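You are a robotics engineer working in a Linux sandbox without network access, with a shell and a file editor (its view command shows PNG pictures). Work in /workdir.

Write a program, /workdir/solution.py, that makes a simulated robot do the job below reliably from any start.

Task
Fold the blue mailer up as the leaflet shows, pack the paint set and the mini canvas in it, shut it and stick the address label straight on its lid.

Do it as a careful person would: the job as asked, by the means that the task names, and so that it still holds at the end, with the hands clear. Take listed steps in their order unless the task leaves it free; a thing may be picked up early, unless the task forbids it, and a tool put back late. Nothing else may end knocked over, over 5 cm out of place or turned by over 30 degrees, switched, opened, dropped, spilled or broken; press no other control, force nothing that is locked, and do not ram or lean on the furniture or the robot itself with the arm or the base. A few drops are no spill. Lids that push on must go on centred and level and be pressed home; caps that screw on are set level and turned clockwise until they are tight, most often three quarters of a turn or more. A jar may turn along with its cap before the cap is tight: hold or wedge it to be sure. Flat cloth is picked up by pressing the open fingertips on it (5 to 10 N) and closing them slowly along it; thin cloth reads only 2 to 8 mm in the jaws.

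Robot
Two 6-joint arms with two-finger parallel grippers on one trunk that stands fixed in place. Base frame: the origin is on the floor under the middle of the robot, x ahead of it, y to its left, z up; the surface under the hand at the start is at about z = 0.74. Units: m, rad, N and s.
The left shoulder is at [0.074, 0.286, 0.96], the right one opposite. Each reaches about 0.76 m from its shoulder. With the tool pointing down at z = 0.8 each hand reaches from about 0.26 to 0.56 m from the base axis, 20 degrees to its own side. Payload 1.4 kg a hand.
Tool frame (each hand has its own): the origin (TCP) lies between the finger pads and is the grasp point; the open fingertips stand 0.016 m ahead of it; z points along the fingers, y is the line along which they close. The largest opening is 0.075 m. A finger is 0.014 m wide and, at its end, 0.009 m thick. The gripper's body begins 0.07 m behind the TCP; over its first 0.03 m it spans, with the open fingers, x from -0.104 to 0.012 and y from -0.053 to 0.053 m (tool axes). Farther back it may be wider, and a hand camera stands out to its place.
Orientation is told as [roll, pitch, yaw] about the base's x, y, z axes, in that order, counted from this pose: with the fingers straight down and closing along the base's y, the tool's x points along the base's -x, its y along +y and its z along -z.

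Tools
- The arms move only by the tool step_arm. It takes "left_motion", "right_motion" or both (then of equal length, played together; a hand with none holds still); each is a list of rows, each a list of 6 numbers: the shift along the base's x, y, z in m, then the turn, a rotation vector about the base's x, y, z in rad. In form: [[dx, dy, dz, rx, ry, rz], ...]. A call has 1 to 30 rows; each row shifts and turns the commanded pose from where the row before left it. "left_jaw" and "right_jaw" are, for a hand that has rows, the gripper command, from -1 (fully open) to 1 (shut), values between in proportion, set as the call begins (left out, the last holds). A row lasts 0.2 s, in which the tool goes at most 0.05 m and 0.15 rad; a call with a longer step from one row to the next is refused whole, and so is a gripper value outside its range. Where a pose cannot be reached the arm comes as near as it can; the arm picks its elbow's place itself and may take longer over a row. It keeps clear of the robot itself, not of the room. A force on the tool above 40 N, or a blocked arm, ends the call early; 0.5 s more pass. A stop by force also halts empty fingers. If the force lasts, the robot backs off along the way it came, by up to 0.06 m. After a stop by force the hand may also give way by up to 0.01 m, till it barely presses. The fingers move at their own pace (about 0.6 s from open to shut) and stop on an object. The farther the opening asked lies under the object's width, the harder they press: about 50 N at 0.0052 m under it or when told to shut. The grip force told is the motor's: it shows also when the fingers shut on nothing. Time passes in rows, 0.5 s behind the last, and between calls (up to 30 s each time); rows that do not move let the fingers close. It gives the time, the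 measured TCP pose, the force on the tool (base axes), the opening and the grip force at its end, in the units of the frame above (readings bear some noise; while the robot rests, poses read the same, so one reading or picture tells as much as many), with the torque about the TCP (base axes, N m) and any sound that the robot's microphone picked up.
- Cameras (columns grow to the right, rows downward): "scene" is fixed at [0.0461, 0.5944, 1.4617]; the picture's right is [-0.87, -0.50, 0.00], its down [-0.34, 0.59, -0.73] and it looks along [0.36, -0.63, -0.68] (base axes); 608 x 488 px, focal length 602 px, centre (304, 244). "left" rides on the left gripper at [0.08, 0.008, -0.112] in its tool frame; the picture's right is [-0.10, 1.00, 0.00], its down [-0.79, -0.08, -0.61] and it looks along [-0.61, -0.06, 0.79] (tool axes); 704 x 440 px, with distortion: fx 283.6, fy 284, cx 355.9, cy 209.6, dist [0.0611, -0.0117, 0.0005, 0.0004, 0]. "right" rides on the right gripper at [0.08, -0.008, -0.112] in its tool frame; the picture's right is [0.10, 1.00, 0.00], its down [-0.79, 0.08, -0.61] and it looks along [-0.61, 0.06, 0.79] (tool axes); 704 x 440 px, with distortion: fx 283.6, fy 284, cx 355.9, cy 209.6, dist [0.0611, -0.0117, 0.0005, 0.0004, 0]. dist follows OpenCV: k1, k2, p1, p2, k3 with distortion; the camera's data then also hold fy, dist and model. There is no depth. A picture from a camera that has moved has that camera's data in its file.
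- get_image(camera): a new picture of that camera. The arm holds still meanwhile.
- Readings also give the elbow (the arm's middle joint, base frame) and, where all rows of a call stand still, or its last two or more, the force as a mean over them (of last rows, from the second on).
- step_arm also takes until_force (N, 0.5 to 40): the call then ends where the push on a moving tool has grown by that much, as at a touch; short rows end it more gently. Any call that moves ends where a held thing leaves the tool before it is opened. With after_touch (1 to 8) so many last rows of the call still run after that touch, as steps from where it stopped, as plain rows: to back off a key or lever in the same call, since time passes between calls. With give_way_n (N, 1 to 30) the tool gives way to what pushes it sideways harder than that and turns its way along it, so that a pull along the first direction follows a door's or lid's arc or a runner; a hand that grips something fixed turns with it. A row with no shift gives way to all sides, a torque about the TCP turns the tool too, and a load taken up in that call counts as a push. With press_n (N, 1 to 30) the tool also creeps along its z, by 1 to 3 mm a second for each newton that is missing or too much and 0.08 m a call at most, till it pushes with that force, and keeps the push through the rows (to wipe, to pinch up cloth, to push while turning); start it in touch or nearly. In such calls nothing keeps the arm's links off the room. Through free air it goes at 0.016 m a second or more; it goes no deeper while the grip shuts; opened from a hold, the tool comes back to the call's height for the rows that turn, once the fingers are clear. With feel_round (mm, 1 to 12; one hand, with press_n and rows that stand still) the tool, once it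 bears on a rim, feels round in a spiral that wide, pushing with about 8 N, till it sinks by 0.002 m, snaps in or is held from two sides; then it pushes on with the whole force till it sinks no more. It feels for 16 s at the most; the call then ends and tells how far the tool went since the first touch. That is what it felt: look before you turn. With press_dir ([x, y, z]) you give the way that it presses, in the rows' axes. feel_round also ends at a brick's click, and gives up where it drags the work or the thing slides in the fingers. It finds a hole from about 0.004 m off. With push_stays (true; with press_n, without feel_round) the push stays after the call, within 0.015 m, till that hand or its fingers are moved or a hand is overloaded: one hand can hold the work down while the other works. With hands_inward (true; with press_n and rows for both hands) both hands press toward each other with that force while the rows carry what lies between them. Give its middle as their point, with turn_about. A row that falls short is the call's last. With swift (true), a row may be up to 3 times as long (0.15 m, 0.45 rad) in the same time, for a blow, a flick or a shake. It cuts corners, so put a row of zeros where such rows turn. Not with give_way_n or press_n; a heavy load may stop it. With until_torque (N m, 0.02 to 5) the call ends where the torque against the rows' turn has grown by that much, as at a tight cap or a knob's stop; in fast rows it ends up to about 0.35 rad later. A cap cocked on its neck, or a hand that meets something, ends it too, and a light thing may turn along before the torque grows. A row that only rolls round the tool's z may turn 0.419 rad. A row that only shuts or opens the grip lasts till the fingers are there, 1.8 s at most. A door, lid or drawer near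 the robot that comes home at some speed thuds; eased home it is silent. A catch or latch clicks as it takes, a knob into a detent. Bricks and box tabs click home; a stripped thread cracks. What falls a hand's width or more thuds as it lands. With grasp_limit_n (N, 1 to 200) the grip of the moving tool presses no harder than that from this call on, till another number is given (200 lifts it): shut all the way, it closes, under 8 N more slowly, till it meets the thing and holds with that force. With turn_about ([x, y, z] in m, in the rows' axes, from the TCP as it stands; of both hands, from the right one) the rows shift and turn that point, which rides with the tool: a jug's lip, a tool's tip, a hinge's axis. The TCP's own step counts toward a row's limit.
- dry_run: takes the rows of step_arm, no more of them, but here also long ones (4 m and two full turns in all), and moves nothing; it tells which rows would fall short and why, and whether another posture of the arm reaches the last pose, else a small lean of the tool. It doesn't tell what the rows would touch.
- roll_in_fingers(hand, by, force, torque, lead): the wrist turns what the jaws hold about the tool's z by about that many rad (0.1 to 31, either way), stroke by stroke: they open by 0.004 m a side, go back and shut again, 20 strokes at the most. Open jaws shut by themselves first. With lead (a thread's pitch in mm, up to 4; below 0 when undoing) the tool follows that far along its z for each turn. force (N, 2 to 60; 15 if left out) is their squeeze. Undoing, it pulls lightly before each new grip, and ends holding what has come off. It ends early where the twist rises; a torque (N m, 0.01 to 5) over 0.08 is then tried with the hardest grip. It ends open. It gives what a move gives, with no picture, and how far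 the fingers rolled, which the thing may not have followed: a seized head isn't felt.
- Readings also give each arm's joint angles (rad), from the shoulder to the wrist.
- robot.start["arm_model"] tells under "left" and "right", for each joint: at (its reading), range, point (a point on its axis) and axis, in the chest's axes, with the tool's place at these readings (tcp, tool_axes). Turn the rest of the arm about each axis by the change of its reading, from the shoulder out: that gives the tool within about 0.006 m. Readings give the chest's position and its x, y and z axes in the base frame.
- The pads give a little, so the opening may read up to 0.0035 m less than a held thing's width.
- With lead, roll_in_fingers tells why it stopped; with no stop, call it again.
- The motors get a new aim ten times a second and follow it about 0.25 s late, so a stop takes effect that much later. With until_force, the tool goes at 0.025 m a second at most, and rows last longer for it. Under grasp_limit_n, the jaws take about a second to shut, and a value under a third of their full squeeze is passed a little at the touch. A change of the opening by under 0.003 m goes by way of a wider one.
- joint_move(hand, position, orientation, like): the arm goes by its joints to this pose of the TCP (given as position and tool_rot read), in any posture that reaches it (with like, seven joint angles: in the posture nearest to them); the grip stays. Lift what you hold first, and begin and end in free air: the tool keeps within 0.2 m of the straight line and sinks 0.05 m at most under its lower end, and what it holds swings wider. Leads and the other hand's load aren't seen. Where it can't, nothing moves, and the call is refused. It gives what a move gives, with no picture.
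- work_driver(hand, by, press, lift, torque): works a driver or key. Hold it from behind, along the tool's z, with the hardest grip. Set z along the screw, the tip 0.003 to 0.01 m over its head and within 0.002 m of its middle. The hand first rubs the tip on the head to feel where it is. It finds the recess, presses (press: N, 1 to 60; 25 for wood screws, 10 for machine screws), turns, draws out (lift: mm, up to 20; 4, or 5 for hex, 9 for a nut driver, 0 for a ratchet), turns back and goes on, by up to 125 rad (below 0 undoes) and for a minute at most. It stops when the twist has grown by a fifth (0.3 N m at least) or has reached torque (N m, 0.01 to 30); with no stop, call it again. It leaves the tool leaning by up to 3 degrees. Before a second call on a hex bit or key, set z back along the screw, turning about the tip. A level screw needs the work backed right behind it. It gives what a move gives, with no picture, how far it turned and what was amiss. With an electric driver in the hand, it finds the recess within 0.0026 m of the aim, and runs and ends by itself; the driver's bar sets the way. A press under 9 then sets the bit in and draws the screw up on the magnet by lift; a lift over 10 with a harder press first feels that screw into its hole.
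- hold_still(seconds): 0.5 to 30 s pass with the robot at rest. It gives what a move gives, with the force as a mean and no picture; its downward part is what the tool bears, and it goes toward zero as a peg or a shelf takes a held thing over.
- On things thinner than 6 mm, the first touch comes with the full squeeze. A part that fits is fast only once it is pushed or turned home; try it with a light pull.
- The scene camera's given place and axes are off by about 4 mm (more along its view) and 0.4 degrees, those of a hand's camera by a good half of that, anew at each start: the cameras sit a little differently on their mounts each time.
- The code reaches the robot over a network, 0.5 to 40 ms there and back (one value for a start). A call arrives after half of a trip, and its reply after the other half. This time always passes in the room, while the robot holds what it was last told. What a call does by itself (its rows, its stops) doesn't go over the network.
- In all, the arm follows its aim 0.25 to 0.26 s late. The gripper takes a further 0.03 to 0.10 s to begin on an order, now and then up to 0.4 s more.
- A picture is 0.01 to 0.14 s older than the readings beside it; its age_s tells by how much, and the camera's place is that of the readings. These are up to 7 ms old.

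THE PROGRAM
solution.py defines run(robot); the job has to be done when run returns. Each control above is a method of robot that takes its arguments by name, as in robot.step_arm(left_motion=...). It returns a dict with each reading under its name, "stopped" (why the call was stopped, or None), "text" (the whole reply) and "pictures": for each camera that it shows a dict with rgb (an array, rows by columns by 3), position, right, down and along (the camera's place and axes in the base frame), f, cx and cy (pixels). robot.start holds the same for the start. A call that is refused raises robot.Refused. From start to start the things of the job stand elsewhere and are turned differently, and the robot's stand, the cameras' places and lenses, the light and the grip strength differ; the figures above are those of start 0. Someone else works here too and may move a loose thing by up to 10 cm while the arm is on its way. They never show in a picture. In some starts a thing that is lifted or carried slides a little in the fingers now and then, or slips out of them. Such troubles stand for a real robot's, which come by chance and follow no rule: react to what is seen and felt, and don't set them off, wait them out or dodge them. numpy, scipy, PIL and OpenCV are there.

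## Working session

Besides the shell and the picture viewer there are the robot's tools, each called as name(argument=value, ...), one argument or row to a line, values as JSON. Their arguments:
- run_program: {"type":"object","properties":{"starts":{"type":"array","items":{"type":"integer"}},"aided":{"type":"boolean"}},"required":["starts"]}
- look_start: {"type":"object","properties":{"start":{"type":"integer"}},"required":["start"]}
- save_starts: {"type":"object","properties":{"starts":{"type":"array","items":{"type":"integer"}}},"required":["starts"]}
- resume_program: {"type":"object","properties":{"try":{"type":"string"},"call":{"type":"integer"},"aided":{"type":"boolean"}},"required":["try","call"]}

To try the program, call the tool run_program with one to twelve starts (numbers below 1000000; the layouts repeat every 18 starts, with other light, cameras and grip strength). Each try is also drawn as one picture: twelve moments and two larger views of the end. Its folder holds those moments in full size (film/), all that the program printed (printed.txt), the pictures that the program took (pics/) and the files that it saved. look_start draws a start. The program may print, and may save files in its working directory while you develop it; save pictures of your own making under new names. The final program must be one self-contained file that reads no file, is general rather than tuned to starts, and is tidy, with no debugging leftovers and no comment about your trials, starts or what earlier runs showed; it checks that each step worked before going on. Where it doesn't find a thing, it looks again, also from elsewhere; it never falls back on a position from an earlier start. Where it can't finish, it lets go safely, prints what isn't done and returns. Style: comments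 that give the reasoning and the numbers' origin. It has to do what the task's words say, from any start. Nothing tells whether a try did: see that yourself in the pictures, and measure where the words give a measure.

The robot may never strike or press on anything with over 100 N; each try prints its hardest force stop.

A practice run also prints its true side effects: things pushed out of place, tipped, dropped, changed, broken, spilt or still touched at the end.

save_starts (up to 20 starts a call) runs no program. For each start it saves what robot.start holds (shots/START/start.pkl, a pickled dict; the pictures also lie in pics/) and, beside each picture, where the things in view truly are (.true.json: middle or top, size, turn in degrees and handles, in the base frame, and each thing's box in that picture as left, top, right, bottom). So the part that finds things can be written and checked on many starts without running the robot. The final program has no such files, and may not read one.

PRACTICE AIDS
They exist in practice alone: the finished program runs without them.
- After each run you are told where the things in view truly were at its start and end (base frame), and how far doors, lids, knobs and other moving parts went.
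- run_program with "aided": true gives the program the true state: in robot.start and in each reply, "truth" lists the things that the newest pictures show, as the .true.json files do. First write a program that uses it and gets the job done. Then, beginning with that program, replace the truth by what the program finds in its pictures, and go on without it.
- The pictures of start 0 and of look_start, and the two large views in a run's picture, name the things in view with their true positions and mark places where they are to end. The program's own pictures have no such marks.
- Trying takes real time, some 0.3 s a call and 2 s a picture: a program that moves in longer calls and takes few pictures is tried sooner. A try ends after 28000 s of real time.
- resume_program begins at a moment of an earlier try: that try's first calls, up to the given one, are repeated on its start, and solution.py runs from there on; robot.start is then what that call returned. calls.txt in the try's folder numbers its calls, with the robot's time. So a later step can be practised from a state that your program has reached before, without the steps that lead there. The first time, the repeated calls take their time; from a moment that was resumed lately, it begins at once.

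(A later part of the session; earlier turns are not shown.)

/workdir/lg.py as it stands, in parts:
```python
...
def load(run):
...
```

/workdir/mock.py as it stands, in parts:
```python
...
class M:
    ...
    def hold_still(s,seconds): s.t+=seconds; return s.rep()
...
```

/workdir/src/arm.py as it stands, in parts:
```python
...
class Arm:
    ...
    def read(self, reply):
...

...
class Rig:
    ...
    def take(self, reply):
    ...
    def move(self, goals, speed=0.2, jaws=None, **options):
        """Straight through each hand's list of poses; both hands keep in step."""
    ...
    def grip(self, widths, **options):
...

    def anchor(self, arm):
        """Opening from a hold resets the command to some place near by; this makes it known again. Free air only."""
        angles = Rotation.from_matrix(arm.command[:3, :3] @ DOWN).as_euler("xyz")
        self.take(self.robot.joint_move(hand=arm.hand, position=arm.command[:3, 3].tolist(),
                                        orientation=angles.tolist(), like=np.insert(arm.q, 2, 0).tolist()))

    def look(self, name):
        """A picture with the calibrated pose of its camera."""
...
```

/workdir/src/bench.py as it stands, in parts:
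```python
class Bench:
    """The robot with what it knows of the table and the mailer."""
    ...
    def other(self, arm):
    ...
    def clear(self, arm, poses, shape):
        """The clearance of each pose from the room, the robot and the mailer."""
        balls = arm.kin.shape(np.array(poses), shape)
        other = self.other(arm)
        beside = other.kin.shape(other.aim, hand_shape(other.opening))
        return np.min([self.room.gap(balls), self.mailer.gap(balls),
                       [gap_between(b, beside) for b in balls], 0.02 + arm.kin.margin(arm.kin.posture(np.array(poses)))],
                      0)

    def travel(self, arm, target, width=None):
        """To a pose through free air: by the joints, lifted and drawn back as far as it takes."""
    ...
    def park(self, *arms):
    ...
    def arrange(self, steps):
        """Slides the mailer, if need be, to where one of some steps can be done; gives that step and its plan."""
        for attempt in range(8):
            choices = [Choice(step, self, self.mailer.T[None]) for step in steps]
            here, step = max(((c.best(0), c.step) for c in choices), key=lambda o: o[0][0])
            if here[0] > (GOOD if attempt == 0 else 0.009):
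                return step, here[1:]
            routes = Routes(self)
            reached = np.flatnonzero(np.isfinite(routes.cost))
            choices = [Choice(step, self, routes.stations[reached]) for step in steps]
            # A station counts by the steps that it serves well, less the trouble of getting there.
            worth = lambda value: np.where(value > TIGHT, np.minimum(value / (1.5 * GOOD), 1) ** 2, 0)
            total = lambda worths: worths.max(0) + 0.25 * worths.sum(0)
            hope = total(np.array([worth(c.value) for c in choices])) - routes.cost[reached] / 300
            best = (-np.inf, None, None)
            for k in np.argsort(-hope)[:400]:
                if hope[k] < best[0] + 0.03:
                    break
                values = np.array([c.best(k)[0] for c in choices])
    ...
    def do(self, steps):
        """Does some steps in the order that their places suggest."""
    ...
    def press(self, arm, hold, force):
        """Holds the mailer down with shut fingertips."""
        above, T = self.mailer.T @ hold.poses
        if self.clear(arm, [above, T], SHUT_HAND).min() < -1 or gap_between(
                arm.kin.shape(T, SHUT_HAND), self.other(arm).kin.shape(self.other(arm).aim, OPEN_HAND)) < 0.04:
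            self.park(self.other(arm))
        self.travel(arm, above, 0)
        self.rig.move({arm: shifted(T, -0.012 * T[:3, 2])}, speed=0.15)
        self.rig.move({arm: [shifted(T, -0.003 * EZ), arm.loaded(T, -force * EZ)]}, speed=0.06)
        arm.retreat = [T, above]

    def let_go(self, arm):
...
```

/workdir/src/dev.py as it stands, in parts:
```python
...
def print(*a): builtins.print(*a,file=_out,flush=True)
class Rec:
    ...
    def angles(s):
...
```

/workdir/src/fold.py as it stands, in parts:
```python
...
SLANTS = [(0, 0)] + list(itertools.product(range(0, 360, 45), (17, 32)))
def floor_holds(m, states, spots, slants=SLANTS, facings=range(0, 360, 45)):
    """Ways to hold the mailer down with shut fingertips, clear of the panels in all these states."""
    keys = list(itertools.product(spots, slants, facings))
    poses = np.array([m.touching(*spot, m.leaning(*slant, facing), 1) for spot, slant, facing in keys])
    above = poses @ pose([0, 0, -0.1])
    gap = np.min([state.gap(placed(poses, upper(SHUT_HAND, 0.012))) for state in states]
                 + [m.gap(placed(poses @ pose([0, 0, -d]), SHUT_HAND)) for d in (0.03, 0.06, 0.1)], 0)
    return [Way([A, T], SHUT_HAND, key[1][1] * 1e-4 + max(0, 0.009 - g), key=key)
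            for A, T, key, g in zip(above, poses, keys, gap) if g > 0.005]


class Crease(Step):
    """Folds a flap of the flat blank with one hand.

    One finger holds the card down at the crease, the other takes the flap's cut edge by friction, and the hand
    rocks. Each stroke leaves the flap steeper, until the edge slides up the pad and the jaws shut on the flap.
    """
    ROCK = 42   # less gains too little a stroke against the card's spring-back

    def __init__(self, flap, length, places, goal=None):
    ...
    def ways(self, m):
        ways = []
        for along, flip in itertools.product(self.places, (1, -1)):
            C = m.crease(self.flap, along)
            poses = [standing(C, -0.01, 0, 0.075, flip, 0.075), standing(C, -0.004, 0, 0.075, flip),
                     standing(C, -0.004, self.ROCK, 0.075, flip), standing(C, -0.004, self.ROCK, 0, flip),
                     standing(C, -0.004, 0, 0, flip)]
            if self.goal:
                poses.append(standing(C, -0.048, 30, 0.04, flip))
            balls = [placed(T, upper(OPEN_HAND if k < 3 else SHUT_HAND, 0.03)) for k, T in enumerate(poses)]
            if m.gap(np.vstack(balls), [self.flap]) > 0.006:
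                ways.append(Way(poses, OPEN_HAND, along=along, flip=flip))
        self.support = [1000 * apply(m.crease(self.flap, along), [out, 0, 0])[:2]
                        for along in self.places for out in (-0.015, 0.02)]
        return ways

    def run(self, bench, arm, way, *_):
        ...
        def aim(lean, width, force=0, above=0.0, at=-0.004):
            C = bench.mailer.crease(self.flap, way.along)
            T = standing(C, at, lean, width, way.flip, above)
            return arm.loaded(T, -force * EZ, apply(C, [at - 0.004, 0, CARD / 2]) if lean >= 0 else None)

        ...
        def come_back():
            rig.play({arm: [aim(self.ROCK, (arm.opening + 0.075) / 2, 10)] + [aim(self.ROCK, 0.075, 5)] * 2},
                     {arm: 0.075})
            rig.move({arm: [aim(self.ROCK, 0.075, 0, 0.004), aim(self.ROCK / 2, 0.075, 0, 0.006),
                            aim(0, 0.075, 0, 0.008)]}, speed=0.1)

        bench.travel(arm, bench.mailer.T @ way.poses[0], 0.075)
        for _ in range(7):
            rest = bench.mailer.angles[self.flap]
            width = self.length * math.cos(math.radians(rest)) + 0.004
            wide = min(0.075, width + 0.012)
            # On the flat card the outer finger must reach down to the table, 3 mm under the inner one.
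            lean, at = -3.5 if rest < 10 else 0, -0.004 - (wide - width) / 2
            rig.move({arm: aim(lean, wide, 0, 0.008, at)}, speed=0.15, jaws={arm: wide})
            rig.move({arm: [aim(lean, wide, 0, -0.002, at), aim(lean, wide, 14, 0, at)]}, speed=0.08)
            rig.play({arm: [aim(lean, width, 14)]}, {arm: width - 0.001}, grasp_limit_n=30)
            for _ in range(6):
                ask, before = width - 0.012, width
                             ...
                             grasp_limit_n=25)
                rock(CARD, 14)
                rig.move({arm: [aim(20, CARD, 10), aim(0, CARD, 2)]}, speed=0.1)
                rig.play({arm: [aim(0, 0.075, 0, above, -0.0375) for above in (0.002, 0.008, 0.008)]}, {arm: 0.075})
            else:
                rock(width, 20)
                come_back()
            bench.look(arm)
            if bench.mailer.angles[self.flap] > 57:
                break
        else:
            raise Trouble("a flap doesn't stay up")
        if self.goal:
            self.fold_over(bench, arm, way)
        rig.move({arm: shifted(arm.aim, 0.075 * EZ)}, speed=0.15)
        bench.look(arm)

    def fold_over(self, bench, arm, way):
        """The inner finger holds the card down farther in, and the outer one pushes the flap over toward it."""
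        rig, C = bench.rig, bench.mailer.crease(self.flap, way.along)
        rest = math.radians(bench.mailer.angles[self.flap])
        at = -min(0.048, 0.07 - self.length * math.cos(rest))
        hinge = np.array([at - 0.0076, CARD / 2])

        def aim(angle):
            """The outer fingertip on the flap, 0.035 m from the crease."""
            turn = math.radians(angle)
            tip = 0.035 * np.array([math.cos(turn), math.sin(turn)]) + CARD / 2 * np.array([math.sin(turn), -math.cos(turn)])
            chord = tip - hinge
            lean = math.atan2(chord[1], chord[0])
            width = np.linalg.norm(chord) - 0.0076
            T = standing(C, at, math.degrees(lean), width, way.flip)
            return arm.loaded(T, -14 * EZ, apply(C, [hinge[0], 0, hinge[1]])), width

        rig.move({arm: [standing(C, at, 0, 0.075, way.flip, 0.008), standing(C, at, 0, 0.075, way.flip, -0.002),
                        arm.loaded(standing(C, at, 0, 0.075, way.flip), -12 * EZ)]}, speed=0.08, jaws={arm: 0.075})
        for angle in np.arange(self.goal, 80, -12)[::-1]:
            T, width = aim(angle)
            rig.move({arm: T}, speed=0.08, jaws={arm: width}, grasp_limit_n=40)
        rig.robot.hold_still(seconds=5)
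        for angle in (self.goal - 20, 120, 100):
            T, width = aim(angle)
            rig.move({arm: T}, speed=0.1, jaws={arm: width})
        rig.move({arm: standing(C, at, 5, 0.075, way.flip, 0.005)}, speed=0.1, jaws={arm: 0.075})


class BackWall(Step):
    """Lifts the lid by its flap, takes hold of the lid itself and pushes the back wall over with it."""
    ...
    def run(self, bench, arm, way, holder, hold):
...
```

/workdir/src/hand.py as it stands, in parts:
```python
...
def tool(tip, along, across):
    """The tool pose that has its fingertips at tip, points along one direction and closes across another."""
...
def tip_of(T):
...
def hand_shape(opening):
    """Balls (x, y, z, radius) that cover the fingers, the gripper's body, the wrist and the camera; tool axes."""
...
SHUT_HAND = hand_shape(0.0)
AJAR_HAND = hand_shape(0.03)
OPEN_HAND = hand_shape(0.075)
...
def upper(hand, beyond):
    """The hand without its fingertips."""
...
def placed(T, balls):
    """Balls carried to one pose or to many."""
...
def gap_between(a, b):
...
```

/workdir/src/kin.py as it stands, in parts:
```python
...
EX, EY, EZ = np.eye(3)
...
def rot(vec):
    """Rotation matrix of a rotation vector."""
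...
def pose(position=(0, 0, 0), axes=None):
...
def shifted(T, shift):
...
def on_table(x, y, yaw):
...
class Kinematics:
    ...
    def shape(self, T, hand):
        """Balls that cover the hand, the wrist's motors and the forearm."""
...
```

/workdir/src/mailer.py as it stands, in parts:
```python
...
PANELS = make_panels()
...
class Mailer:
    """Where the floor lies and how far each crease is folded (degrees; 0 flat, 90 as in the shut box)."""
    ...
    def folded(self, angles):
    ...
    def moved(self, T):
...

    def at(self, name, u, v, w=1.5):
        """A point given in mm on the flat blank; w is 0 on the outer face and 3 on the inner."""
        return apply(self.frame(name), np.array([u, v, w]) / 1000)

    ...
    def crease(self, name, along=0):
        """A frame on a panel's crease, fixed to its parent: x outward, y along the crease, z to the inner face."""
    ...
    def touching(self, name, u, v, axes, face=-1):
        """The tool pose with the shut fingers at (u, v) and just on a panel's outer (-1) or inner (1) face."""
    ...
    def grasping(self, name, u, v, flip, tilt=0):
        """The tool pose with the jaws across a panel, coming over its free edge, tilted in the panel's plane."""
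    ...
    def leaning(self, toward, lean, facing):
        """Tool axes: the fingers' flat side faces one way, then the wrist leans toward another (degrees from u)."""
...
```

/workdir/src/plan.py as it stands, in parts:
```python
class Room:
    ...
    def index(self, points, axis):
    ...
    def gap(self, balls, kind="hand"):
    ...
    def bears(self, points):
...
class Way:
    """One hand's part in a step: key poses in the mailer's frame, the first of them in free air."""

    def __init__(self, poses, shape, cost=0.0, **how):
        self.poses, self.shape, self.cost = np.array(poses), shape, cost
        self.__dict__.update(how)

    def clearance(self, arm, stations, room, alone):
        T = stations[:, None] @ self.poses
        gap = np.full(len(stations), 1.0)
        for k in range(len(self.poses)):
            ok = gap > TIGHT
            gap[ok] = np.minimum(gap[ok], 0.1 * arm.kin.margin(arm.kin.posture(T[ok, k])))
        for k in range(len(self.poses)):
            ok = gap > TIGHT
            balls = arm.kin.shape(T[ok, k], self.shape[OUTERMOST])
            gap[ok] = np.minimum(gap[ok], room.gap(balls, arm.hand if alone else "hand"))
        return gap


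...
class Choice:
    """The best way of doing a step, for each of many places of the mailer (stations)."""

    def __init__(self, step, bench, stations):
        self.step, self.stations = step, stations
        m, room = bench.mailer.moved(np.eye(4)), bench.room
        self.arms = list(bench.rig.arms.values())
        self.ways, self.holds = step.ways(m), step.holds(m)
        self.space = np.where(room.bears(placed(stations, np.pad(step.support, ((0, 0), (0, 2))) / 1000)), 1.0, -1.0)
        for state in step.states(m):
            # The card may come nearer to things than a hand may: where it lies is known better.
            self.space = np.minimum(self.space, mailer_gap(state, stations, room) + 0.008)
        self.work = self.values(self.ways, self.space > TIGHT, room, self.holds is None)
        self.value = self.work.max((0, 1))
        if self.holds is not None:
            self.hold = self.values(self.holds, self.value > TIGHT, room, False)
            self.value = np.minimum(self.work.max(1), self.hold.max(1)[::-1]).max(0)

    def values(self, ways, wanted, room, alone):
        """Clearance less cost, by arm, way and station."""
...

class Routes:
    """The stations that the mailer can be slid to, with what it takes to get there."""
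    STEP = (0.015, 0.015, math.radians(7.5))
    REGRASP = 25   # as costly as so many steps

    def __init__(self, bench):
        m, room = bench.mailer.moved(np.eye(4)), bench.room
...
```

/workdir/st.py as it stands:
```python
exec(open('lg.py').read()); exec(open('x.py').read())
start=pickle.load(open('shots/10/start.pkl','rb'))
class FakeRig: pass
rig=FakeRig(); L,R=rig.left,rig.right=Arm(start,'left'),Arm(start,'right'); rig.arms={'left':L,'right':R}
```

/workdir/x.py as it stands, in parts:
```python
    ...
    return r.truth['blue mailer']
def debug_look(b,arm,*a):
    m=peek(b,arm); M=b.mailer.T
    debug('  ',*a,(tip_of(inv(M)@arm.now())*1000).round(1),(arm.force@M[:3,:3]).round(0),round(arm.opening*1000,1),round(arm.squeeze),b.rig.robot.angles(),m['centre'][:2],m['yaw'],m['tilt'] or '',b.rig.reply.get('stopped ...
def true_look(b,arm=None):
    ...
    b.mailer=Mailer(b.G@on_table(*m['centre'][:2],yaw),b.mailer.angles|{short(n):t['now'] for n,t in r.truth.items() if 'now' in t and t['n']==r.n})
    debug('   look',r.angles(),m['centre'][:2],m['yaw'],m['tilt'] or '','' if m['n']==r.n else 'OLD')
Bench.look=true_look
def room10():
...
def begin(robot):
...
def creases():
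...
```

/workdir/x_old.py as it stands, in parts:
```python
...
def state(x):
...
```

```bash
cd /workdir; ./o
```

```text
## runs/056_start10
   look  [0.345, -0.136] -1.0  
-- crease the front flap right {'cost': 0.0, 'along': 30, 'flip': -1} None
   look fw=20 [0.344, -0.138] -1.0  
   look fw=32 [0.343, -0.138] -1.0  
   look fw=66 [0.342, -0.136] -1.0  
   look fw=77 [0.341, -0.135] -1.0  
-- crease the wing flap left {'cost': 0.0, 'along': 163.7, 'flip': 1} None
   look rlw=23 [0.342, -0.134] -1.0  
   look rlw=36 [0.343, -0.134] -1.0  
   look rlw=67 [0.341, -0.134] -1.0  
   look rlw=97 [0.343, -0.135] -1.0  
-- crease the tuck flap right {'cost': 0.0, 'along': -25, 'flip': 1} None
   look rlw=95 tf=22 [0.343, -0.133] -1.0  
   look tf=34 [0.343, -0.134] -1.0  
   look tf=43 [0.343, -0.135] -1.0  
   look tf=66 [0.343, -0.139] -1.0  
   look  [0.343, -0.139] -1.0  
station [ 0.35 -0.14] -68 [   25.5    25.5 -1000. ] 34.0
   look  [0.347, -0.137] -68.0  
-- crease the inner flap right {'cost': 0.0, 'along': 22, 'flip': -1} None
   look riw=21 [0.349, -0.141] -68.0  
   look riw=34 [0.348, -0.141] -68.0  
   look fw=76 riw=39 rwt=34 [0.345, -0.13] -69.0  
   look rwt=41 [0.342, -0.137] -68.0  
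   look fw=77 riw=43 [0.34, -0.146] -67.0  
   look riw=48 rlw=96 [0.338, -0.153] -66.0  
   look  [0.336, -0.16] -65.0  
Traceback (most recent call last):
  File "solution.py", line 1477, in run
    try: main(rec)
         ~~~~^^^^^
  File "solution.py", line 1518, in main
    b.do(creases()); keep(b,'b')
    ~~~~^^^^^^^^^^^
  File "solution.py", line 1166, in do
    step.run(self, arm, way, holder, hold)
    ~~~~~~~~^^^^^^^^^^^^^^^^^^^^^^^^^^^^^^
  File "solution.py", line 1304, in run
    raise Trouble("a flap doesn't stay up")
<run_path>.Trouble: a flap doesn't stay up
```

```bash
cd /workdir; cat runs/053_start10/out.txt; python3 - <<'E'
p='src/fold.py'; s=open(p).read()
s=s.replace("""        rig.robot.hold_still(seconds=5)
        for angle in (self.goal - 20""","""        debug_look(bench, arm, 'over')
        rig.take(rig.robot.hold_still(seconds=HOLD[0]))
        debug_look(bench, arm, 'held')
        for angle in (self.goal - 20""")
s=s.replace("class Crease(Step):","HOLD=[5]\nclass Crease(Step):")
s=s.replace("""            C = bench.mailer.crease(self.flap, way.along)
            T = standing""","""            C = Mailer(bench.mailer.T).crease(self.flap, way.along)
            T = standing""")
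s=s.replace("rest = bench.mailer.angles[self.flap]\n","rest = bench.mailer.slope(self.flap)\n")
s=s.replace("if bench.mailer.angles[self.flap] > 57:","if bench.mailer.slope(self.flap) > 57:")
open(p,'w').write(s)
p='src/mailer.py'; s=open(p).read()
s=s.replace("""    def at(self, name, u, v, w=1.5):""","""    def slope(self, name):
        \"\"\"A panel's angle with those of the parallel creases before it.\"\"\"
        parent, _, way, _ = PANELS[name]
        return self.angles[name] + (self.slope(parent) if parent != "floor" and way @ PANELS[parent][2] > 0 else 0)

    def at(self, name, u, v, w=1.5):""")
open(p,'w').write(s)
p='src/plan.py'; s=open(p).read()
old=s[s.index("    ways = []\n    spots = [(name"):s.index("class Routes:")]
new='''    spots = [(name, u, v) for name, u, v in spots if 55 < m.slope(name) < 110 and m.at(name, u, v)[2] < 0.045]
    ways = []
    for (name, u, v), flip, tilt in itertools.product(spots, (1, -1), (0, -20, 20) if len(spots) < 4 else (0,)):
        G = m.grasping(name, u, v, flip, tilt)
        poses = [shifted(G, -0.055 * G[:3, 2]), G]
        if m.gap(placed(np.array(poses), AJAR_HAND), [name]).min() > 0.005:
            ways.append(Way(poses, AJAR_HAND, abs(tilt) * 1e-4, name=name, spot=(u, v), flip=flip, tilt=tilt))
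    return ways


'''
s=s.replace(old,new); open(p,'w').write(s)
E
cat > e38.py <<'E'
def main(robot):
    b,rig,L,R=begin(robot)
    c=Crease('front',59.2,(-30,30),147); step,(arm,way,_,_)=b.arrange([c]); HOLD[0]=0.5; c.run(b,arm,way)
    for t,g in ((30,147),(0.5,160),(30,160)):
        HOLD[0]=t; c.goal=g; c.fold_over(b,arm,way); b.look(arm); robot.hold_still(seconds=20); b.look(arm)
    rig.move({arm:shifted(arm.aim,0.08*EZ)})
E
./b e38 036_start10 a
```

```text
start  [0.328, -0.101] -90.0  
holder (np.float64(0.026768520143044556), ('outer', -1), [-120, 0, 135, 15, 135])
(np.float64(39.0), None) [117.6  38.1  19.9] [ 2.  4. -4.] 0.1 rbe=37 [0.327, -0.101] -90.0 1 
(90, None) [85.6 18.5 29. ] [ 1. -2.  0.] 0.1 low=2 rbe=102 [0.327, -0.101] -90.0 2 
(135, None) [58.  33.1 31. ] [ 1.  3. -3.] 0.1 bw=69 fw=79 rbe=151 [0.327, -0.101] -90.0 1 
(150, None) [53.3 43.6 30.4] [ 3. -3.  1.] 0.1 bw=61 l=-38 rbe=162 [0.327, -0.101] -90.0 1 
('held', 172.1)  [0.328, -0.101] -90.0 1 
off low=-0 rbe=93 [0.328, -0.101] -90.0  
(np.float64(38.9), None) [119.6 -41.2  17.7] [-0. -4.  0.] 0.1 fw=96 rfe=26 [0.328, -0.101] -90.0 1 
(90, None) [ 85.2 -18.5  26.3] [ 4. -3.  2.] 0.1 fw=79 rfe=102 [0.328, -0.101] -90.0  
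(135, None) [ 54.4 -33.1  25.3] [ 2. -3.  1.] 0.1 fw=70 rfe=153 [0.328, -0.101] -90.0  
(150, None) [ 49.6 -42.2  23.5] [ 2. -2.  0.] 0.1 bw=64 fw=65 rfe=167 [0.328, -0.101] -90.0  
('held', 177.4)  [0.328, -0.101] -90.0  
off rbe=74 rfe=96 [0.328, -0.101] -90.0  
done  [0.328, -0.101] -90.0  
== mark e 285
resume 036_start10 69
```

resume_program(
  try="036_start10",
  call=69,
  aided=true,
)

```text
start 10: the program ran to its end; ended at 311 s after 119 calls; force stops 0; side effects: none; picture: runs/057_start10/film.png
truly, at the start (base frame, m): blue mailer middle [0.41, -0.138, 0.742], turned -11.0 degrees; paint set middle [0.496, -0.4, 0.749], turned 36.0 degrees; blue mailer inside top [0.411, -0.134, 0.743], turned -11.0 degrees; mini canvas middle [0.255, -0.41, 0.748], turned 147.0 degrees; address label middle [0.353, 0.245, 0.815], turned -90.0 degrees; blue mailer left back ear middle [0.32, -0.042, 0.742], turned to -0.0 degrees (shut 90.0, open 0.0); blue mailer left front ear middle [0.291, -0.193, 0.742], turned to -0.0 degrees (shut 90.0, open 0.0); blue mailer left lid wing middle [0.343, 0.033, 0.742], turned to -0.0 degrees (shut 90.0, open 0.0); blue mailer left wall top middle [0.262, -0.109, 0.742], turned to -0.0 degrees (shut 90.0, open 0.0); blue mailer left inner wall middle [0.23, -0.103, 0.742], turned to -0.0 degrees (shut 90.0, open 0.0); blue mailer left outer wall middle [0.294, -0.116, 0.742], turned to -0.0 degrees (shut 90.0, open 0.0); blue mailer front wall middle [0.395, -0.215, 0.742], turned to -0.0 degrees (shut 90.0, open 0.0); blue mailer back wall middle [0.425, -0.061, 0.742], turned to -0.0 degrees (shut 90.0, open 0.0); blue mailer lid middle [0.44, 0.014, 0.742], turned to -0.0 degrees (shut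 90.0, open 0.0); blue mailer tuck flap middle [0.454, 0.086, 0.742], turned to 0.0 degrees (shut 90.0, open 0.0); blue mailer right front ear middle [0.499, -0.234, 0.742], turned to -0.0 degrees (shut 90.0, open 0.0)
truly, at the end (base frame, m): blue mailer middle [0.337, -0.122, 0.742], turned -1.0 degrees; paint set middle [0.496, -0.4, 0.749], turned 36.0 degrees; blue mailer inside top [0.337, -0.118, 0.743], turned -1.0 degrees; mini canvas middle [0.255, -0.41, 0.748], turned 147.0 degrees; address label middle [0.353, 0.245, 0.815], turned -90.0 degrees; blue mailer front wall middle [0.336, -0.176, 0.77], turned to 80.7 degrees (shut 90.0, open 0.0); blue mailer left lid wing middle [0.241, 0.035, 0.742], turned to 0.0 degrees (shut 90.0, open 0.0); blue mailer right front ear middle [0.442, -0.178, 0.769], turned to -0.6 degrees (shut 90.0, open 0.0); blue mailer tuck flap middle [0.341, 0.106, 0.742], turned to 0.0 degrees (shut 90.0, open 0.0); blue mailer lid middle [0.34, 0.033, 0.742], turned to -0.0 degrees (shut 90.0, open 0.0); blue mailer right outer wall middle [0.455, -0.124, 0.742], turned to 0.4 degrees (shut 90.0, open 0.0); blue mailer left back ear middle [0.232, -0.043, 0.742], turned to 0.4 degrees (shut 90.0, open 0.0); blue mailer left front ear middle [0.229, -0.174, 0.769], turned to -0.6 degrees (shut 90.0, open 0.0); blue mailer right wall top middle [0.487, -0.125, 0.742], turned to -0.0 degrees (shut 90.0, open 0.0); blue mailer back wall middle [0.338, -0.044, 0.742], turned to 0.0 degrees (shut 90.0, open 0.0); blue mailer right back ear middle [0.444, -0.047, 0.742], turned to 0.1 degrees (shut 90.0, open 0.0)
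truly, parts that move: blue mailer left back ear turns from 90 (shut) to 0 (open) degrees: -0 at the start, -0 to 0.4 on the way, 0.4 at the end; blue mailer left front ear turns from 90 (shut) to 0 (open) degrees: -0 at the start, -5.1 to -0 on the way, -0.6 at the end; blue mailer left lid wing turns from 90 (shut) to 0 (open) degrees: -0 at the start, -0 to -0 on the way, 0 at the end; blue mailer left wall top turns from 90 (shut) to 0 (open) degrees: -0 at the start, -0 to -0 on the way, -0 at the end; blue mailer left inner wall turns from 90 (shut) to 0 (open) degrees: -0 at the start, -0 to -0 on the way, -0 at the end; blue mailer left outer wall turns from 90 (shut) to 0 (open) degrees: -0 at the start, -0 to 0.4 on the way, 0 at the end; blue mailer front wall turns from 90 (shut) to 0 (open) degrees: -0 at the start, -0 to 137 on the way, 80.7 at the end; blue mailer back wall turns from 90 (shut) to 0 (open) degrees: -0 at the start, -0 to 1.3 on the way, 0 at the end
```

```bash
cd /workdir; ./o
```

```text
## runs/057_start10
   look  [0.345, -0.136] -1.0  
   look fw=19 [0.345, -0.139] -1.0  
   look fw=31 [0.344, -0.14] -1.0  
   look fw=66 [0.343, -0.14] -1.0  
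   over [ 30.2 -15.8  12.8] [ 2. -0. 14.] 23.9 2 fw=134 [0.343, -0.141] -1.0  
   held [ 30.3 -16.1  12.8] [ 1. -1. 13.] 23.8 1  [0.343, -0.141] -1.0  
   look fw=75 [0.342, -0.139] -1.0  
   over [ 29.5 -15.7  12.9] [ 5.  5. 13.] 23.8 4 fw=137 rfe=-4 [0.342, -0.14] -1.0  
   held [ 25.7 -19.2  12.9] [ 2. -2. 10.] 25.4 0 fw=122 rfe=-1 [0.339, -0.133] -1.0  
   look fw=78 [0.339, -0.13] -1.0  
   look  [0.339, -0.13] -1.0  
   over [ 26.8 -21.1  10.5] [ 4.  3. 11.] 19.6 3 fw=137 rfe=-5 [0.339, -0.131] -1.0  
   held [ 26.8 -21.2  10.4] [ 4.  2. 12.] 19.6 4  [0.339, -0.131] -1.0  
   look fw=80 rfe=-1 [0.338, -0.126] -1.0  
   look  [0.338, -0.126] -1.0  
   over [ 26.7 -21.3  10.4] [ 4.  2. 12.] 19.1 4 fw=137 lfe=-5 rfe=-5 [0.338, -0.127] -1.0  
   held [ 26.2 -21.1  10.2] [ 4. -0. 12.] 19.1 3  [0.337, -0.127] -1.0  
   look fw=81 lfe=-1 rfe=-1 [0.337, -0.122] -1.0  
   look  [0.337, -0.122] -1.0  
```

```bash
cd /workdir; python3 - <<'E'
p='src/fold.py'; s=open(p).read()
s=s.replace("""        debug_look(bench, arm, 'over')
        rig.take(rig.robot.hold_still(seconds=HOLD[0]))
        debug_look(bench, arm, 'held')
""","""        rig.wait(8)
""").replace("HOLD=[5]\n","").replace("rig.robot.hold_still(seconds=5)","rig.wait(8)")
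s=s.replace("""    return [Way([A, T], SHUT_HAND, key[1][1] * 1e-4 + max(0, 0.009 - g), key=key)""","""    return [Way([A, T], SHUT_HAND, key[1][1] * 1e-4 + max(0, 0.009 - g), key=key, presses=True)""")
s+='''

def side_holds(m, states, side):
    """Holds at the far end from the side that is being worked on."""
    spot = (("outer", -side), -side * 118, 0) if m.angles["outer", -side] < 8 else ("floor", -side * 45, -5)
    slants = [(0, 0)] + [(90 + side * (90 + turn), lean) for turn in (-50, 0, 50) for lean in (14, 26)]
    return floor_holds(m, states, [spot], slants)


class Ear(Step):
    """Pushes an ear round its upright crease with the shut fingers."""
    # Low down and half way out: pushed higher up, the ear would bend its wall open again.
    OUT, UP, GOAL = 29, 9, 140

    def __init__(self, wall, side):
        self.ear, self.side, self.name = (wall + " ear", side), side, f"turn a {wall} ear in"
        self.spot = (side * (85 + self.OUT), (49 + self.UP) * (1 if wall == "back" else -1))

    def pushing(self, m, angle, axes):
        return m.folded({self.ear: angle}).touching(self.ear, *self.spot, axes)

    def holds(self, m):
        return side_holds(m, [m], self.side)

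    def ways(self, m):
        ways, start = [], m.angles[self.ear] - 22
        last = m.folded({self.ear: self.GOAL})
        for slant, facing in itertools.product(SLANTS, range(0, 360, 45)):
            axes = m.leaning(*slant, facing)
            # At the end of the stroke it must be the fingertips that touch, not the fingers higher up.
            if np.linalg.norm(tip_of(self.pushing(m, self.GOAL, axes)) - last.at(self.ear, *self.spot)) < 0.011:
                poses = [self.pushing(m, angle, axes) for angle in (start, 25, 62, 100, self.GOAL)]
                poses = np.array([poses[0] @ pose([0, 0, -0.08])] + poses + [poses[2] @ pose([0, 0, -0.08])])
                gap = min(m.gap(placed(poses, upper(SHUT_HAND, 0.004)), [self.ear]).min(),
                          m.gap(placed(poses[0] @ pose([0, 0, 0.04]), SHUT_HAND)) + 0.003)
                if gap > 0.003:
                    ways.append(Way(poses, SHUT_HAND, max(0, 0.008 - gap), slant=slant, facing=facing))
        return ways

    def run(self, bench, arm, way, holder, hold):
        rig, m = bench.rig, bench.mailer
        axes = m.leaning(*way.slant, way.facing)
        bench.press(holder, hold, 16)
        bench.travel(arm, m.T @ way.poses[0], 0)
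        rig.move({arm: m.T @ way.poses[1]}, speed=0.12)
        rig.move({arm: [self.pushing(m, angle, axes) for angle in np.linspace(m.angles[self.ear], self.GOAL, 8)]},
                 speed=0.07)
        debug_look(bench, arm, 'ear')
        rig.wait(4)
        rig.move({arm: [self.pushing(m, angle, axes) for angle in (120, 100, 80, 62)]}, speed=0.08)
        rig.move({arm: m.T @ way.poses[-1]}, speed=0.15)
        bench.let_go(holder)
        bench.look(arm)


def with_side(m, side, outer, slope):
    """The mailer with an outer wall at one angle and the inner wall at another slope."""
    bend = (slope - outer) / 2
    return m.folded({("outer", side): outer, ("top", side): bend, ("inner", side): bend})


class OuterWall(Step):
    """Lifts an outer wall off the table by its inner wall, so that a finger gets under it."""
    name = "raise a side wall"
    LIFT = [(0, 80), (20, 86), (40, 94), (60, 104), (80, 115)]   # outer wall, slope of the inner wall

    def __init__(self, side):
        self.side = side

    def states(self, m):
        return [m, with_side(m, self.side, *self.LIFT[-1])]

    def holds(self, m):
        return side_holds(m, self.states(m), self.side)

    def ways(self, m):
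        ways, inner = [], ("inner", self.side)
        for v, flip, tilt in itertools.product((-15, 15), (1, -1), (0, -20, 20)):
            states = [m] + [with_side(m, self.side, *at) for at in self.LIFT + [(40, 105)]]
            poses = [state.grasping(inner, self.side * 192, v, flip, tilt) for state in states]
            poses = np.array([poses[0] @ pose([0, 0, -0.05])] + poses + [poses[-1] @ pose([0, 0, -0.05])])
            gap = m.gap(placed(poses, AJAR_HAND), [(part, self.side) for part in ("outer", "top", "inner")]).min()
            if gap > 0.006:
                ways.append(Way(poses, AJAR_HAND, abs(tilt) * 1e-4))
        return ways

    def run(self, bench, arm, way, holder, hold):
        rig, poses = bench.rig, list(bench.mailer.T @ way.poses)
        bench.press(holder, hold, 16)
        bench.travel(arm, poses[0], 0.03)
        rig.move({arm: poses[1]}, speed=0.1)
        rig.grip({arm: 0}, grasp_limit_n=40)
        rig.move({arm: poses[2:-2]}, speed=0.08)
        debug_look(bench, arm, 'outer')
        rig.move({arm: poses[-2]}, speed=0.1)
        rig.grip({arm: 0.03})
        rig.move({arm: poses[-1]}, speed=0.15)
        bench.let_go(holder)
        bench.look(arm)


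class RollOver(Step):
    """One finger tips the inner wall over, the other gets under the outer wall, and the jaws shut on both."""
    name = "roll a side wall over"
    REACH = 38   # mm down the inner wall that its finger pushes
    CLOSE = [(65, 175, 38), (90, 185, 28), (90, 205, 22), (90, 225, 15), (90, 245, 8), (90, 270, 0)]   # outer, slope, lean

    def __init__(self, side):
        self.side = side

    def states(self, m):
        return [m, with_side(m, self.side, 90, 180)]

    def holds(self, m):
        return side_holds(m, self.states(m), self.side)

    def jaws(self, m, v, flip, outer, slope, lean, width=None):
        """The hand's pose and opening with one finger on the inner wall and the other at the outer wall."""
        s = self.side
        m = with_side(m, s, outer, slope)
        R = m.crease(("outer", s))[:3, :3] @ rot(math.radians(lean) * EY)
        out, up, face = R[:, 0], R[:, 2], m.way(("inner", s), 0, 0, -1)
        tip = m.at(("inner", s), s * (154.1 + self.REACH), v, 0) + 0.0076 * max(0, out @ face) * face
        if width is None:
            wall = np.array([m.at(("outer", s), s * u, v, 0) - tip for u in np.linspace(100, 148.8, 25)])
            width = (wall @ out)[wall @ up >= min(0, (wall @ up).max())].max()
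        return tool(tip + out * width / 2, -up, flip * out), width

    def stroke(self, m, v, flip):
        outer, slope = m.angles["outer", self.side], m.slope(("inner", self.side))
        width = self.jaws(m, v, flip, outer + 5, 168, 45)[1] + 0.005
        keys = [(outer, slope - 22, 45, width), (outer, (slope + 168) / 2, 45, width), (outer + 5, 168, 45, width)]
        return [self.jaws(m, v, flip, *key) for key in keys + self.CLOSE]

    def ways(self, m):
        ways = []
        own = [(part, self.side) for part in ("outer", "top", "inner", "front ear", "back ear")]
        for v, flip in itertools.product((-18, 0, 18), (1, -1)):
            stroke = self.stroke(m, v, flip)
            poses = [T for T, _ in stroke]
            gap = min(m.gap(placed(T, hand_shape(width)), own) for T, width in stroke)
            if gap > 0.003:
                poses = [poses[0] @ pose([0, 0, -0.03])] + poses + [poses[-1] @ pose([0, 0, -0.06])]
                ways.append(Way(poses, hand_shape(0.045), max(0, 0.01 - gap), v=v, flip=flip))
        return ways

    def run(self, bench, arm, way, holder, hold):
        rig, m = bench.rig, bench.mailer
        stroke = self.stroke(m, way.v, way.flip)
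        bench.press(holder, hold, 16)
        bench.travel(arm, m.T @ way.poses[0], stroke[0][1])
        for T, width in stroke:
            rig.move({arm: T}, speed=0.05, jaws={arm: width}, grasp_limit_n=25)
            debug_look(bench, arm, round(width * 1000))
        rig.grip({arm: 0}, grasp_limit_n=15)
        debug_look(bench, arm, 'squeezed')
        rig.move({arm: shifted(arm.aim, -0.008 * EZ)}, speed=0.02)
        debug_look(bench, arm, 'down')
        rig.grip({arm: 0.03})
        debug_look(bench, arm, 'open')
        rig.move({arm: m.T @ way.poses[-1]}, speed=0.1)
        bench.let_go(holder)
        bench.look(arm)
'''
open(p,'w').write(s)
p='src/arm.py'; s=open(p).read()
s=s.replace("""    def anchor(self, arm):""","""    def wait(self, seconds):
        self.take(self.robot.hold_still(seconds=seconds))

    def anchor(self, arm):""")
open(p,'w').write(s)
p='src/plan.py'; s=open(p).read()
s=s.replace("""first of them in free air.\"\"\"
""","""first of them in free air.\"\"\"
    presses = False   # on the card, so that the table must be under its last pose
""")
s=s.replace("gap = np.full(len(stations), 1.0)\n","gap = np.where(room.bears(T[:, -1:, :3, 3]) | (not self.presses), 1.0, -1.0)\n")
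s=s.replace("""    def __init__(self, step, bench, stations):
        self.step, self.stations = step, stations
        m, room = bench.mailer.moved(np.eye(4)), bench.room
        self.arms = list(bench.rig.arms.values())
        self.ways, self.holds = step.ways(m), step.holds(m)
        self.space""","""    def __init__(self, step, bench):
        self.step, self.m, self.room, self.arms = step, bench.mailer.moved(np.eye(4)), bench.room, bench.arms
        self.ways, self.holds = step.ways(self.m), step.holds(self.m)
        self.weigh(bench.mailer.T[None])

    def weigh(self, stations):
        step, m, room, self.stations = self.step, self.m, self.room, stations
        self.space""")
open(p,'w').write(s)
p='src/bench.py'; s=open(p).read()
s=s.replace("choices = [Choice(step, self, self.mailer.T[None]) for step in steps]","choices = [Choice(step, self) for step in steps]")
s=s.replace("""            choices = [Choice(step, self, routes.stations[reached]) for step in steps]
""","""            # A sample of the stations will do; it is densest near by.
            odds = np.random.default_rng(attempt).random(len(reached)) * (routes.cost[reached] + 20)
            reached = reached[np.argsort(np.where(reached == routes.first, 0, odds))[:2500]]
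            for choice in choices:
                choice.weigh(routes.stations[reached])
""")
s=s.replace("""        if self.clear(arm, [above, T], SHUT_HAND).min() < -1 or gap_between(
                arm.kin.shape(T, SHUT_HAND), self.other(arm).kin.shape(self.other(arm).aim, OPEN_HAND)) < 0.04:
            self.park(self.other(arm))
""","""        other = self.other(arm)
        if min(gap_between(arm.kin.shape(P, SHUT_HAND), other.kin.shape(other.aim, OPEN_HAND)) for P in (above, T)) < 0.04:
            self.park(other)
""")
open(p,'w').write(s)
p='x.py'; s=open(p).read()
s=s.replace("b.rig.reply.get('stopped') or '')","b.rig.reply.get('stopped') or '',sounds(b))")
s=s.replace("def debug_look","""def sounds(b):
    r=b.rig.robot; k=getattr(r,'heard',0) if 'heard' in r.__dict__ else 0; r.heard=len(r.log)
    return ' '.join(l for _,_,x in r.log[k:] for l in x.get('text','').splitlines() if 'sound' in l.lower() or 'click' in l.lower())
def debug_look""")
s=s.replace("if m['n']==r.n else 'OLD')","if m['n']==r.n else 'OLD',sounds(b))")
open(p,'w').write(s)
E
cat > t7.py <<'E'
exec(open('st.py').read())
t=time.time(); b=Bench(rig,room10(),Mailer(on_table(0.345,-0.136,0))); print(time.time()-t)
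def slide(arm,way,st): print('  slide',arm.hand,way.name,len(st)); b.mailer=b.mailer.moved(st[-1])
b.slide=slide; b.look=lambda a=None:None; b.park=lambda *a:None
def fake(f): return lambda s,b,*a: setattr(b,'mailer',f(s,b.mailer)) or print('     t',round(time.time()-t))
Crease.run=fake(lambda s,m: m.folded({s.flap:(96 if s.goal>160 else 78) if s.goal else 68}))
BackWall.run=fake(lambda s,m: s.states(m)[-1]); Ear.run=fake(lambda s,m: m.folded({s.ear:80}))
OuterWall.run=fake(lambda s,m: with_side(m,s.side,38,105)); RollOver.run=fake(lambda s,m: with_side(m,s.side,90,270).folded({('front ear',s.side):90,('back ear',s.side):90}))
b.do(creases()); b.do([BackWall()])
m=b.mailer.moved(np.eye(4))
for s in [Ear(w,s) for w in ('front','back') for s in (1,-1)]: print(s.ear,len(s.ways(m)),len(s.holds(m)))
b.do([Ear(w,s) for w in ('front','back') for s in (1,-1)])
for side in (1,-1):
    for s in (OuterWall(side),RollOver(side)):
        m=b.mailer.moved(np.eye(4)); print(s.name,len(s.ways(m)),len(s.holds(m))); b.do([s])
E
python3 t7.py
```

```text
7.3789918422698975
-- crease the front flap right {'cost': 0.0, 'along': 30, 'flip': -1} None
     t 8
-- crease the wing flap left {'cost': 0.0, 'along': 163.7, 'flip': 1} None
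     t 8
-- crease the tuck flap right {'cost': 0.0, 'along': -25, 'flip': 1} None
     t 8
station [ 0.33 -0.14] -75 [   28.    28. -1000.] 35.414
  slide right front 11
-- crease the inner flap right {'cost': 0.0, 'along': 22, 'flip': -1} None
     t 10
-- crease the inner flap right {'cost': 0.0, 'along': 22, 'flip': 1} None
     t 10
station [ 0.34 -0.08] -143 [22.08] 35.975
  slide right front 10
-- crease the wing flap right {'cost': 0.0, 'along': 163.7, 'flip': -1} None
     t 12
-- fold the back wall right {'cost': 0.002, 'u': 25, 'flip': 1, 'tilt': -20} (('floor', -25, -14), (-143.13010235415598, 25.0), 180)
     t 14
('front ear', 1) 5 13
('front ear', -1) 5 15
('back ear', 1) 0 13
('back ear', -1) 0 15
-- turn a front ear in left {'cost': np.float64(0.0048728452938533885), 'slant': (270, 17), 'facing': 315} ((('outer', 1), 118, 0), (50, 14), 45)
     t 17
station [ 0.39 -0.08] -113 [   22.7 -1000.  -1000. ] 30.243
  slide right front 5
-- turn a front ear in right {'cost': np.float64(0.004166125009949242), 'slant': (0, 0), 'facing': 225} ((('outer', -1), -118, 0), (230, 26), 270)
     t 22Traceback (most recent call last):
  File "/workdir/t7.py", line 12, in <module>
    b.do([Ear(w,s) for w in ('front','back') for s in (1,-1)])
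    ~~~~^^^^^^^^^^^^^^^^^^^^^^^^^^^^^^^^^^^^^^^^^^^^^^^^^^^^^^
  File "<string>", line 1176, in do
  File "<string>", line 1163, in arrange
Trouble: there is no room to turn a back ear in
```

```bash
cd /workdir; cat > t8.py <<'E'
exec(open('st.py').read())
for wing in (66,96):
  ang={'front':78,'tuck':15,'back':76,'lid':-42,('inner',1):34,('inner',-1):34,('wing',1):wing,('wing',-1):wing}
  for wall,other in (('front',0),('front',80),('back',0),('back',80)):
    m=Mailer(np.eye(4),ang|{(('back' if wall=='front' else 'front')+' ear',1):other}); self=Ear(wall,1); last=m.folded({self.ear:140}); o=[]
    for slant,facing in itertools.product([(0,0)]+list(itertools.product(range(0,360,30),(12,24,35))),range(0,360,30)):
        axes=m.leaning(*slant,facing); d=np.linalg.norm(tip_of(self.pushing(m,140,axes))-last.at(self.ear,*self.spot))
        if d<0.013:
            poses=[self.pushing(m,a,axes) for a in (-22,25,62,100,140)]
            poses=np.array([poses[0]@pose([0,0,-0.08])]+poses+[poses[2]@pose([0,0,-0.08])])
            B=placed(poses,upper(SHUT_HAND,0.004)); g={n:m.gap(B,[k for k in PANELS if k!=n]) for n in PANELS if n!=self.ear}
            n=min(g,key=lambda n:g[n].min()); o.append((round(g[n].min()*1000,1),n,int(g[n].argmin()),slant,facing,round(d*1000)))
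    o.sort(key=lambda x:-x[0]); print(wing,wall,other,len(o),sum(x[0]>3 for x in o),sorted({x[4] for x in o if x[0]>3}),o[:5])
E
python3 t8.py | sed 's/np.float64//g'
```

```text
66 front 0 189 45 [0, 30, 60, 90, 150, 180, 210, 240, 270, 300] [((12.9), 'front', 2, (210, 12), 210, 13), ((12.7), ('wing', 1), 5, (0, 0), 210, 9), ((12.0), 'front', 5, (330, 12), 180, 10), ((11.2), ('outer', 1), 2, (0, 12), 210, 9), ((11.0), 'front', 5, (90, 12), 150, 9)]
66 front 80 189 42 [0, 30, 60, 90, 150, 180, 210, 240, 270, 300] [((12.0), 'front', 5, (330, 12), 180, 10), ((10.7), ('outer', 1), 2, (0, 12), 180, 10), ((10.3), 'front', 5, (60, 12), 150, 9), ((10.3), ('outer', 1), 2, (330, 35), 270, 10), ((10.2), 'front', 5, (330, 12), 210, 9)]
66 back 0 200 2 [90, 210] [((6.4), ('wing', 1), 1, (300, 35), 210, 7), ((3.5), ('front ear', 1), 5, (0, 35), 90, 9), ((3.0), ('wing', 1), 5, (300, 12), 180, 10), ((0.5), ('wing', 1), 1, (30, 35), 90, 10), ((0.4), ('wing', 1), 5, (30, 24), 180, 10)]
66 back 80 200 0 [] [((3.0), ('wing', 1), 5, (300, 12), 180, 10), ((0.5), ('wing', 1), 1, (30, 35), 90, 10), ((0.4), ('wing', 1), 5, (30, 24), 180, 10), ((0.4), ('front ear', 1), 5, (300, 35), 210, 7), ((0.3), ('wing', 1), 5, (0, 24), 210, 8)]
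96 front 0 189 49 [0, 30, 60, 90, 150, 180, 210, 240, 270, 300] [((12.9), 'front', 2, (210, 12), 210, 13), ((12.8), 'front', 1, (0, 0), 210, 9), ((12.0), 'front', 5, (330, 12), 180, 10), ((11.2), ('outer', 1), 2, (0, 12), 210, 9), ((11.0), 'front', 5, (90, 12), 150, 9)]
96 front 80 189 44 [0, 30, 60, 90, 150, 180, 210, 240, 270, 300] [((12.0), 'front', 5, (330, 12), 180, 10), ((10.7), ('outer', 1), 2, (0, 12), 180, 10), ((10.3), 'front', 5, (60, 12), 150, 9), ((10.3), ('outer', 1), 2, (330, 35), 270, 10), ((10.2), 'front', 5, (330, 12), 210, 9)]
96 back 0 200 9 [90, 120, 180, 210, 240] [((8.1), 'lid', 1, (300, 24), 210, 8), ((7.5), 'back', 5, (330, 35), 240, 8), ((7.3), ('wing', 1), 5, (330, 24), 210, 8), ((6.5), ('inner', 1), 2, (300, 35), 210, 7), ((5.4), ('inner', 1), 3, (30, 24), 180, 10)]
96 back 80 200 6 [180, 210, 240] [((7.5), 'back', 5, (330, 35), 240, 8), ((7.3), ('wing', 1), 5, (330, 24), 210, 8), ((6.0), ('front ear', 1), 4, (300, 24), 210, 8), ((5.4), ('inner', 1), 3, (30, 24), 180, 10), ((5.2), 'back', 1, (270, 24), 180, 9)]
```

```bash
cd /workdir; sed -i "s/for wing in (66,96):/for wing,lid in ((96,-42),(96,-50),(96,-56),(85,-50),(66,-50),(66,-56)):/; s/'lid':-42/'lid':lid/; s/(('front',0),('front',80),('back',0),('back',80))/(('back',0),('back',80))/; s/(-22,25/(-15,25/; s/o\[:5\]/o[:3]/; s/print(wing,/print(wing,lid,/" t8.py; python3 t8.py | sed 's/np.float64//g'
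```

```text
96 -42 back 0 200 14 [90, 120, 180, 210, 240] [((9.5), ('outer', 1), 2, (300, 24), 210, 8), ((8.4), 'front', 4, (270, 24), 180, 9), ((7.5), 'back', 5, (330, 35), 240, 8)]
96 -42 back 80 200 9 [90, 120, 180, 210, 240] [((7.5), 'back', 5, (330, 35), 240, 8), ((7.3), ('wing', 1), 5, (330, 24), 210, 8), ((6.0), ('front ear', 1), 4, (300, 24), 210, 8)]
96 -50 back 0 200 20 [60, 90, 120, 150, 180, 210, 240, 270] [((9.5), ('outer', 1), 2, (300, 24), 210, 8), ((8.4), 'front', 4, (270, 24), 180, 9), ((8.2), ('wing', 1), 5, (270, 12), 180, 10)]
96 -50 back 80 200 14 [90, 120, 150, 180, 210, 240, 270] [((8.2), ('wing', 1), 5, (270, 12), 180, 10), ((8.0), ('outer', 1), 2, (330, 24), 210, 8), ((7.9), ('wing', 1), 5, (30, 35), 90, 10)]
96 -56 back 0 200 25 [60, 90, 120, 150, 180, 210, 240, 270] [((10.6), ('outer', 1), 2, (270, 12), 180, 10), ((9.9), ('outer', 1), 2, (30, 35), 90, 10), ((9.5), ('outer', 1), 2, (300, 12), 180, 10)]
96 -56 back 80 200 18 [90, 120, 150, 180, 210, 240, 270] [((10.6), ('outer', 1), 2, (270, 12), 180, 10), ((9.9), ('outer', 1), 2, (30, 35), 90, 10), ((9.5), ('outer', 1), 2, (300, 12), 180, 10)]
85 -50 back 0 200 16 [90, 120, 150, 180, 210, 240] [((10.6), ('outer', 1), 2, (270, 12), 180, 10), ((9.5), ('outer', 1), 2, (300, 24), 210, 8), ((8.4), 'front', 4, (270, 24), 180, 9)]
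85 -50 back 80 200 12 [90, 120, 150, 180, 210, 240] [((10.6), ('outer', 1), 2, (270, 12), 180, 10), ((8.0), ('outer', 1), 2, (330, 24), 210, 8), ((7.5), ('wing', 1), 5, (30, 35), 90, 10)]
66 -50 back 0 200 11 [90, 120, 150, 180, 210, 240] [((8.0), ('wing', 1), 5, (300, 12), 180, 10), ((7.6), ('wing', 1), 1, (30, 35), 90, 10), ((6.3), ('inner', 1), 1, (300, 35), 210, 7)]
66 -50 back 80 200 8 [90, 120, 150, 180, 210, 240] [((8.0), ('wing', 1), 5, (300, 12), 180, 10), ((7.6), ('wing', 1), 1, (30, 35), 90, 10), ((5.9), ('wing', 1), 1, (0, 12), 150, 9)]
66 -56 back 0 200 11 [90, 120, 150, 180, 210, 240] [((9.5), ('outer', 1), 2, (300, 12), 180, 10), ((8.7), ('wing', 1), 1, (330, 12), 150, 9), ((7.9), ('wing', 1), 1, (0, 12), 150, 9)]
66 -56 back 80 200 9 [90, 120, 150, 180, 210, 240] [((9.5), ('outer', 1), 2, (300, 12), 180, 10), ((7.3), ('front ear', 1), 5, (0, 12), 150, 9), ((7.1), ('wing', 1), 5, (330, 24), 210, 8)]
```

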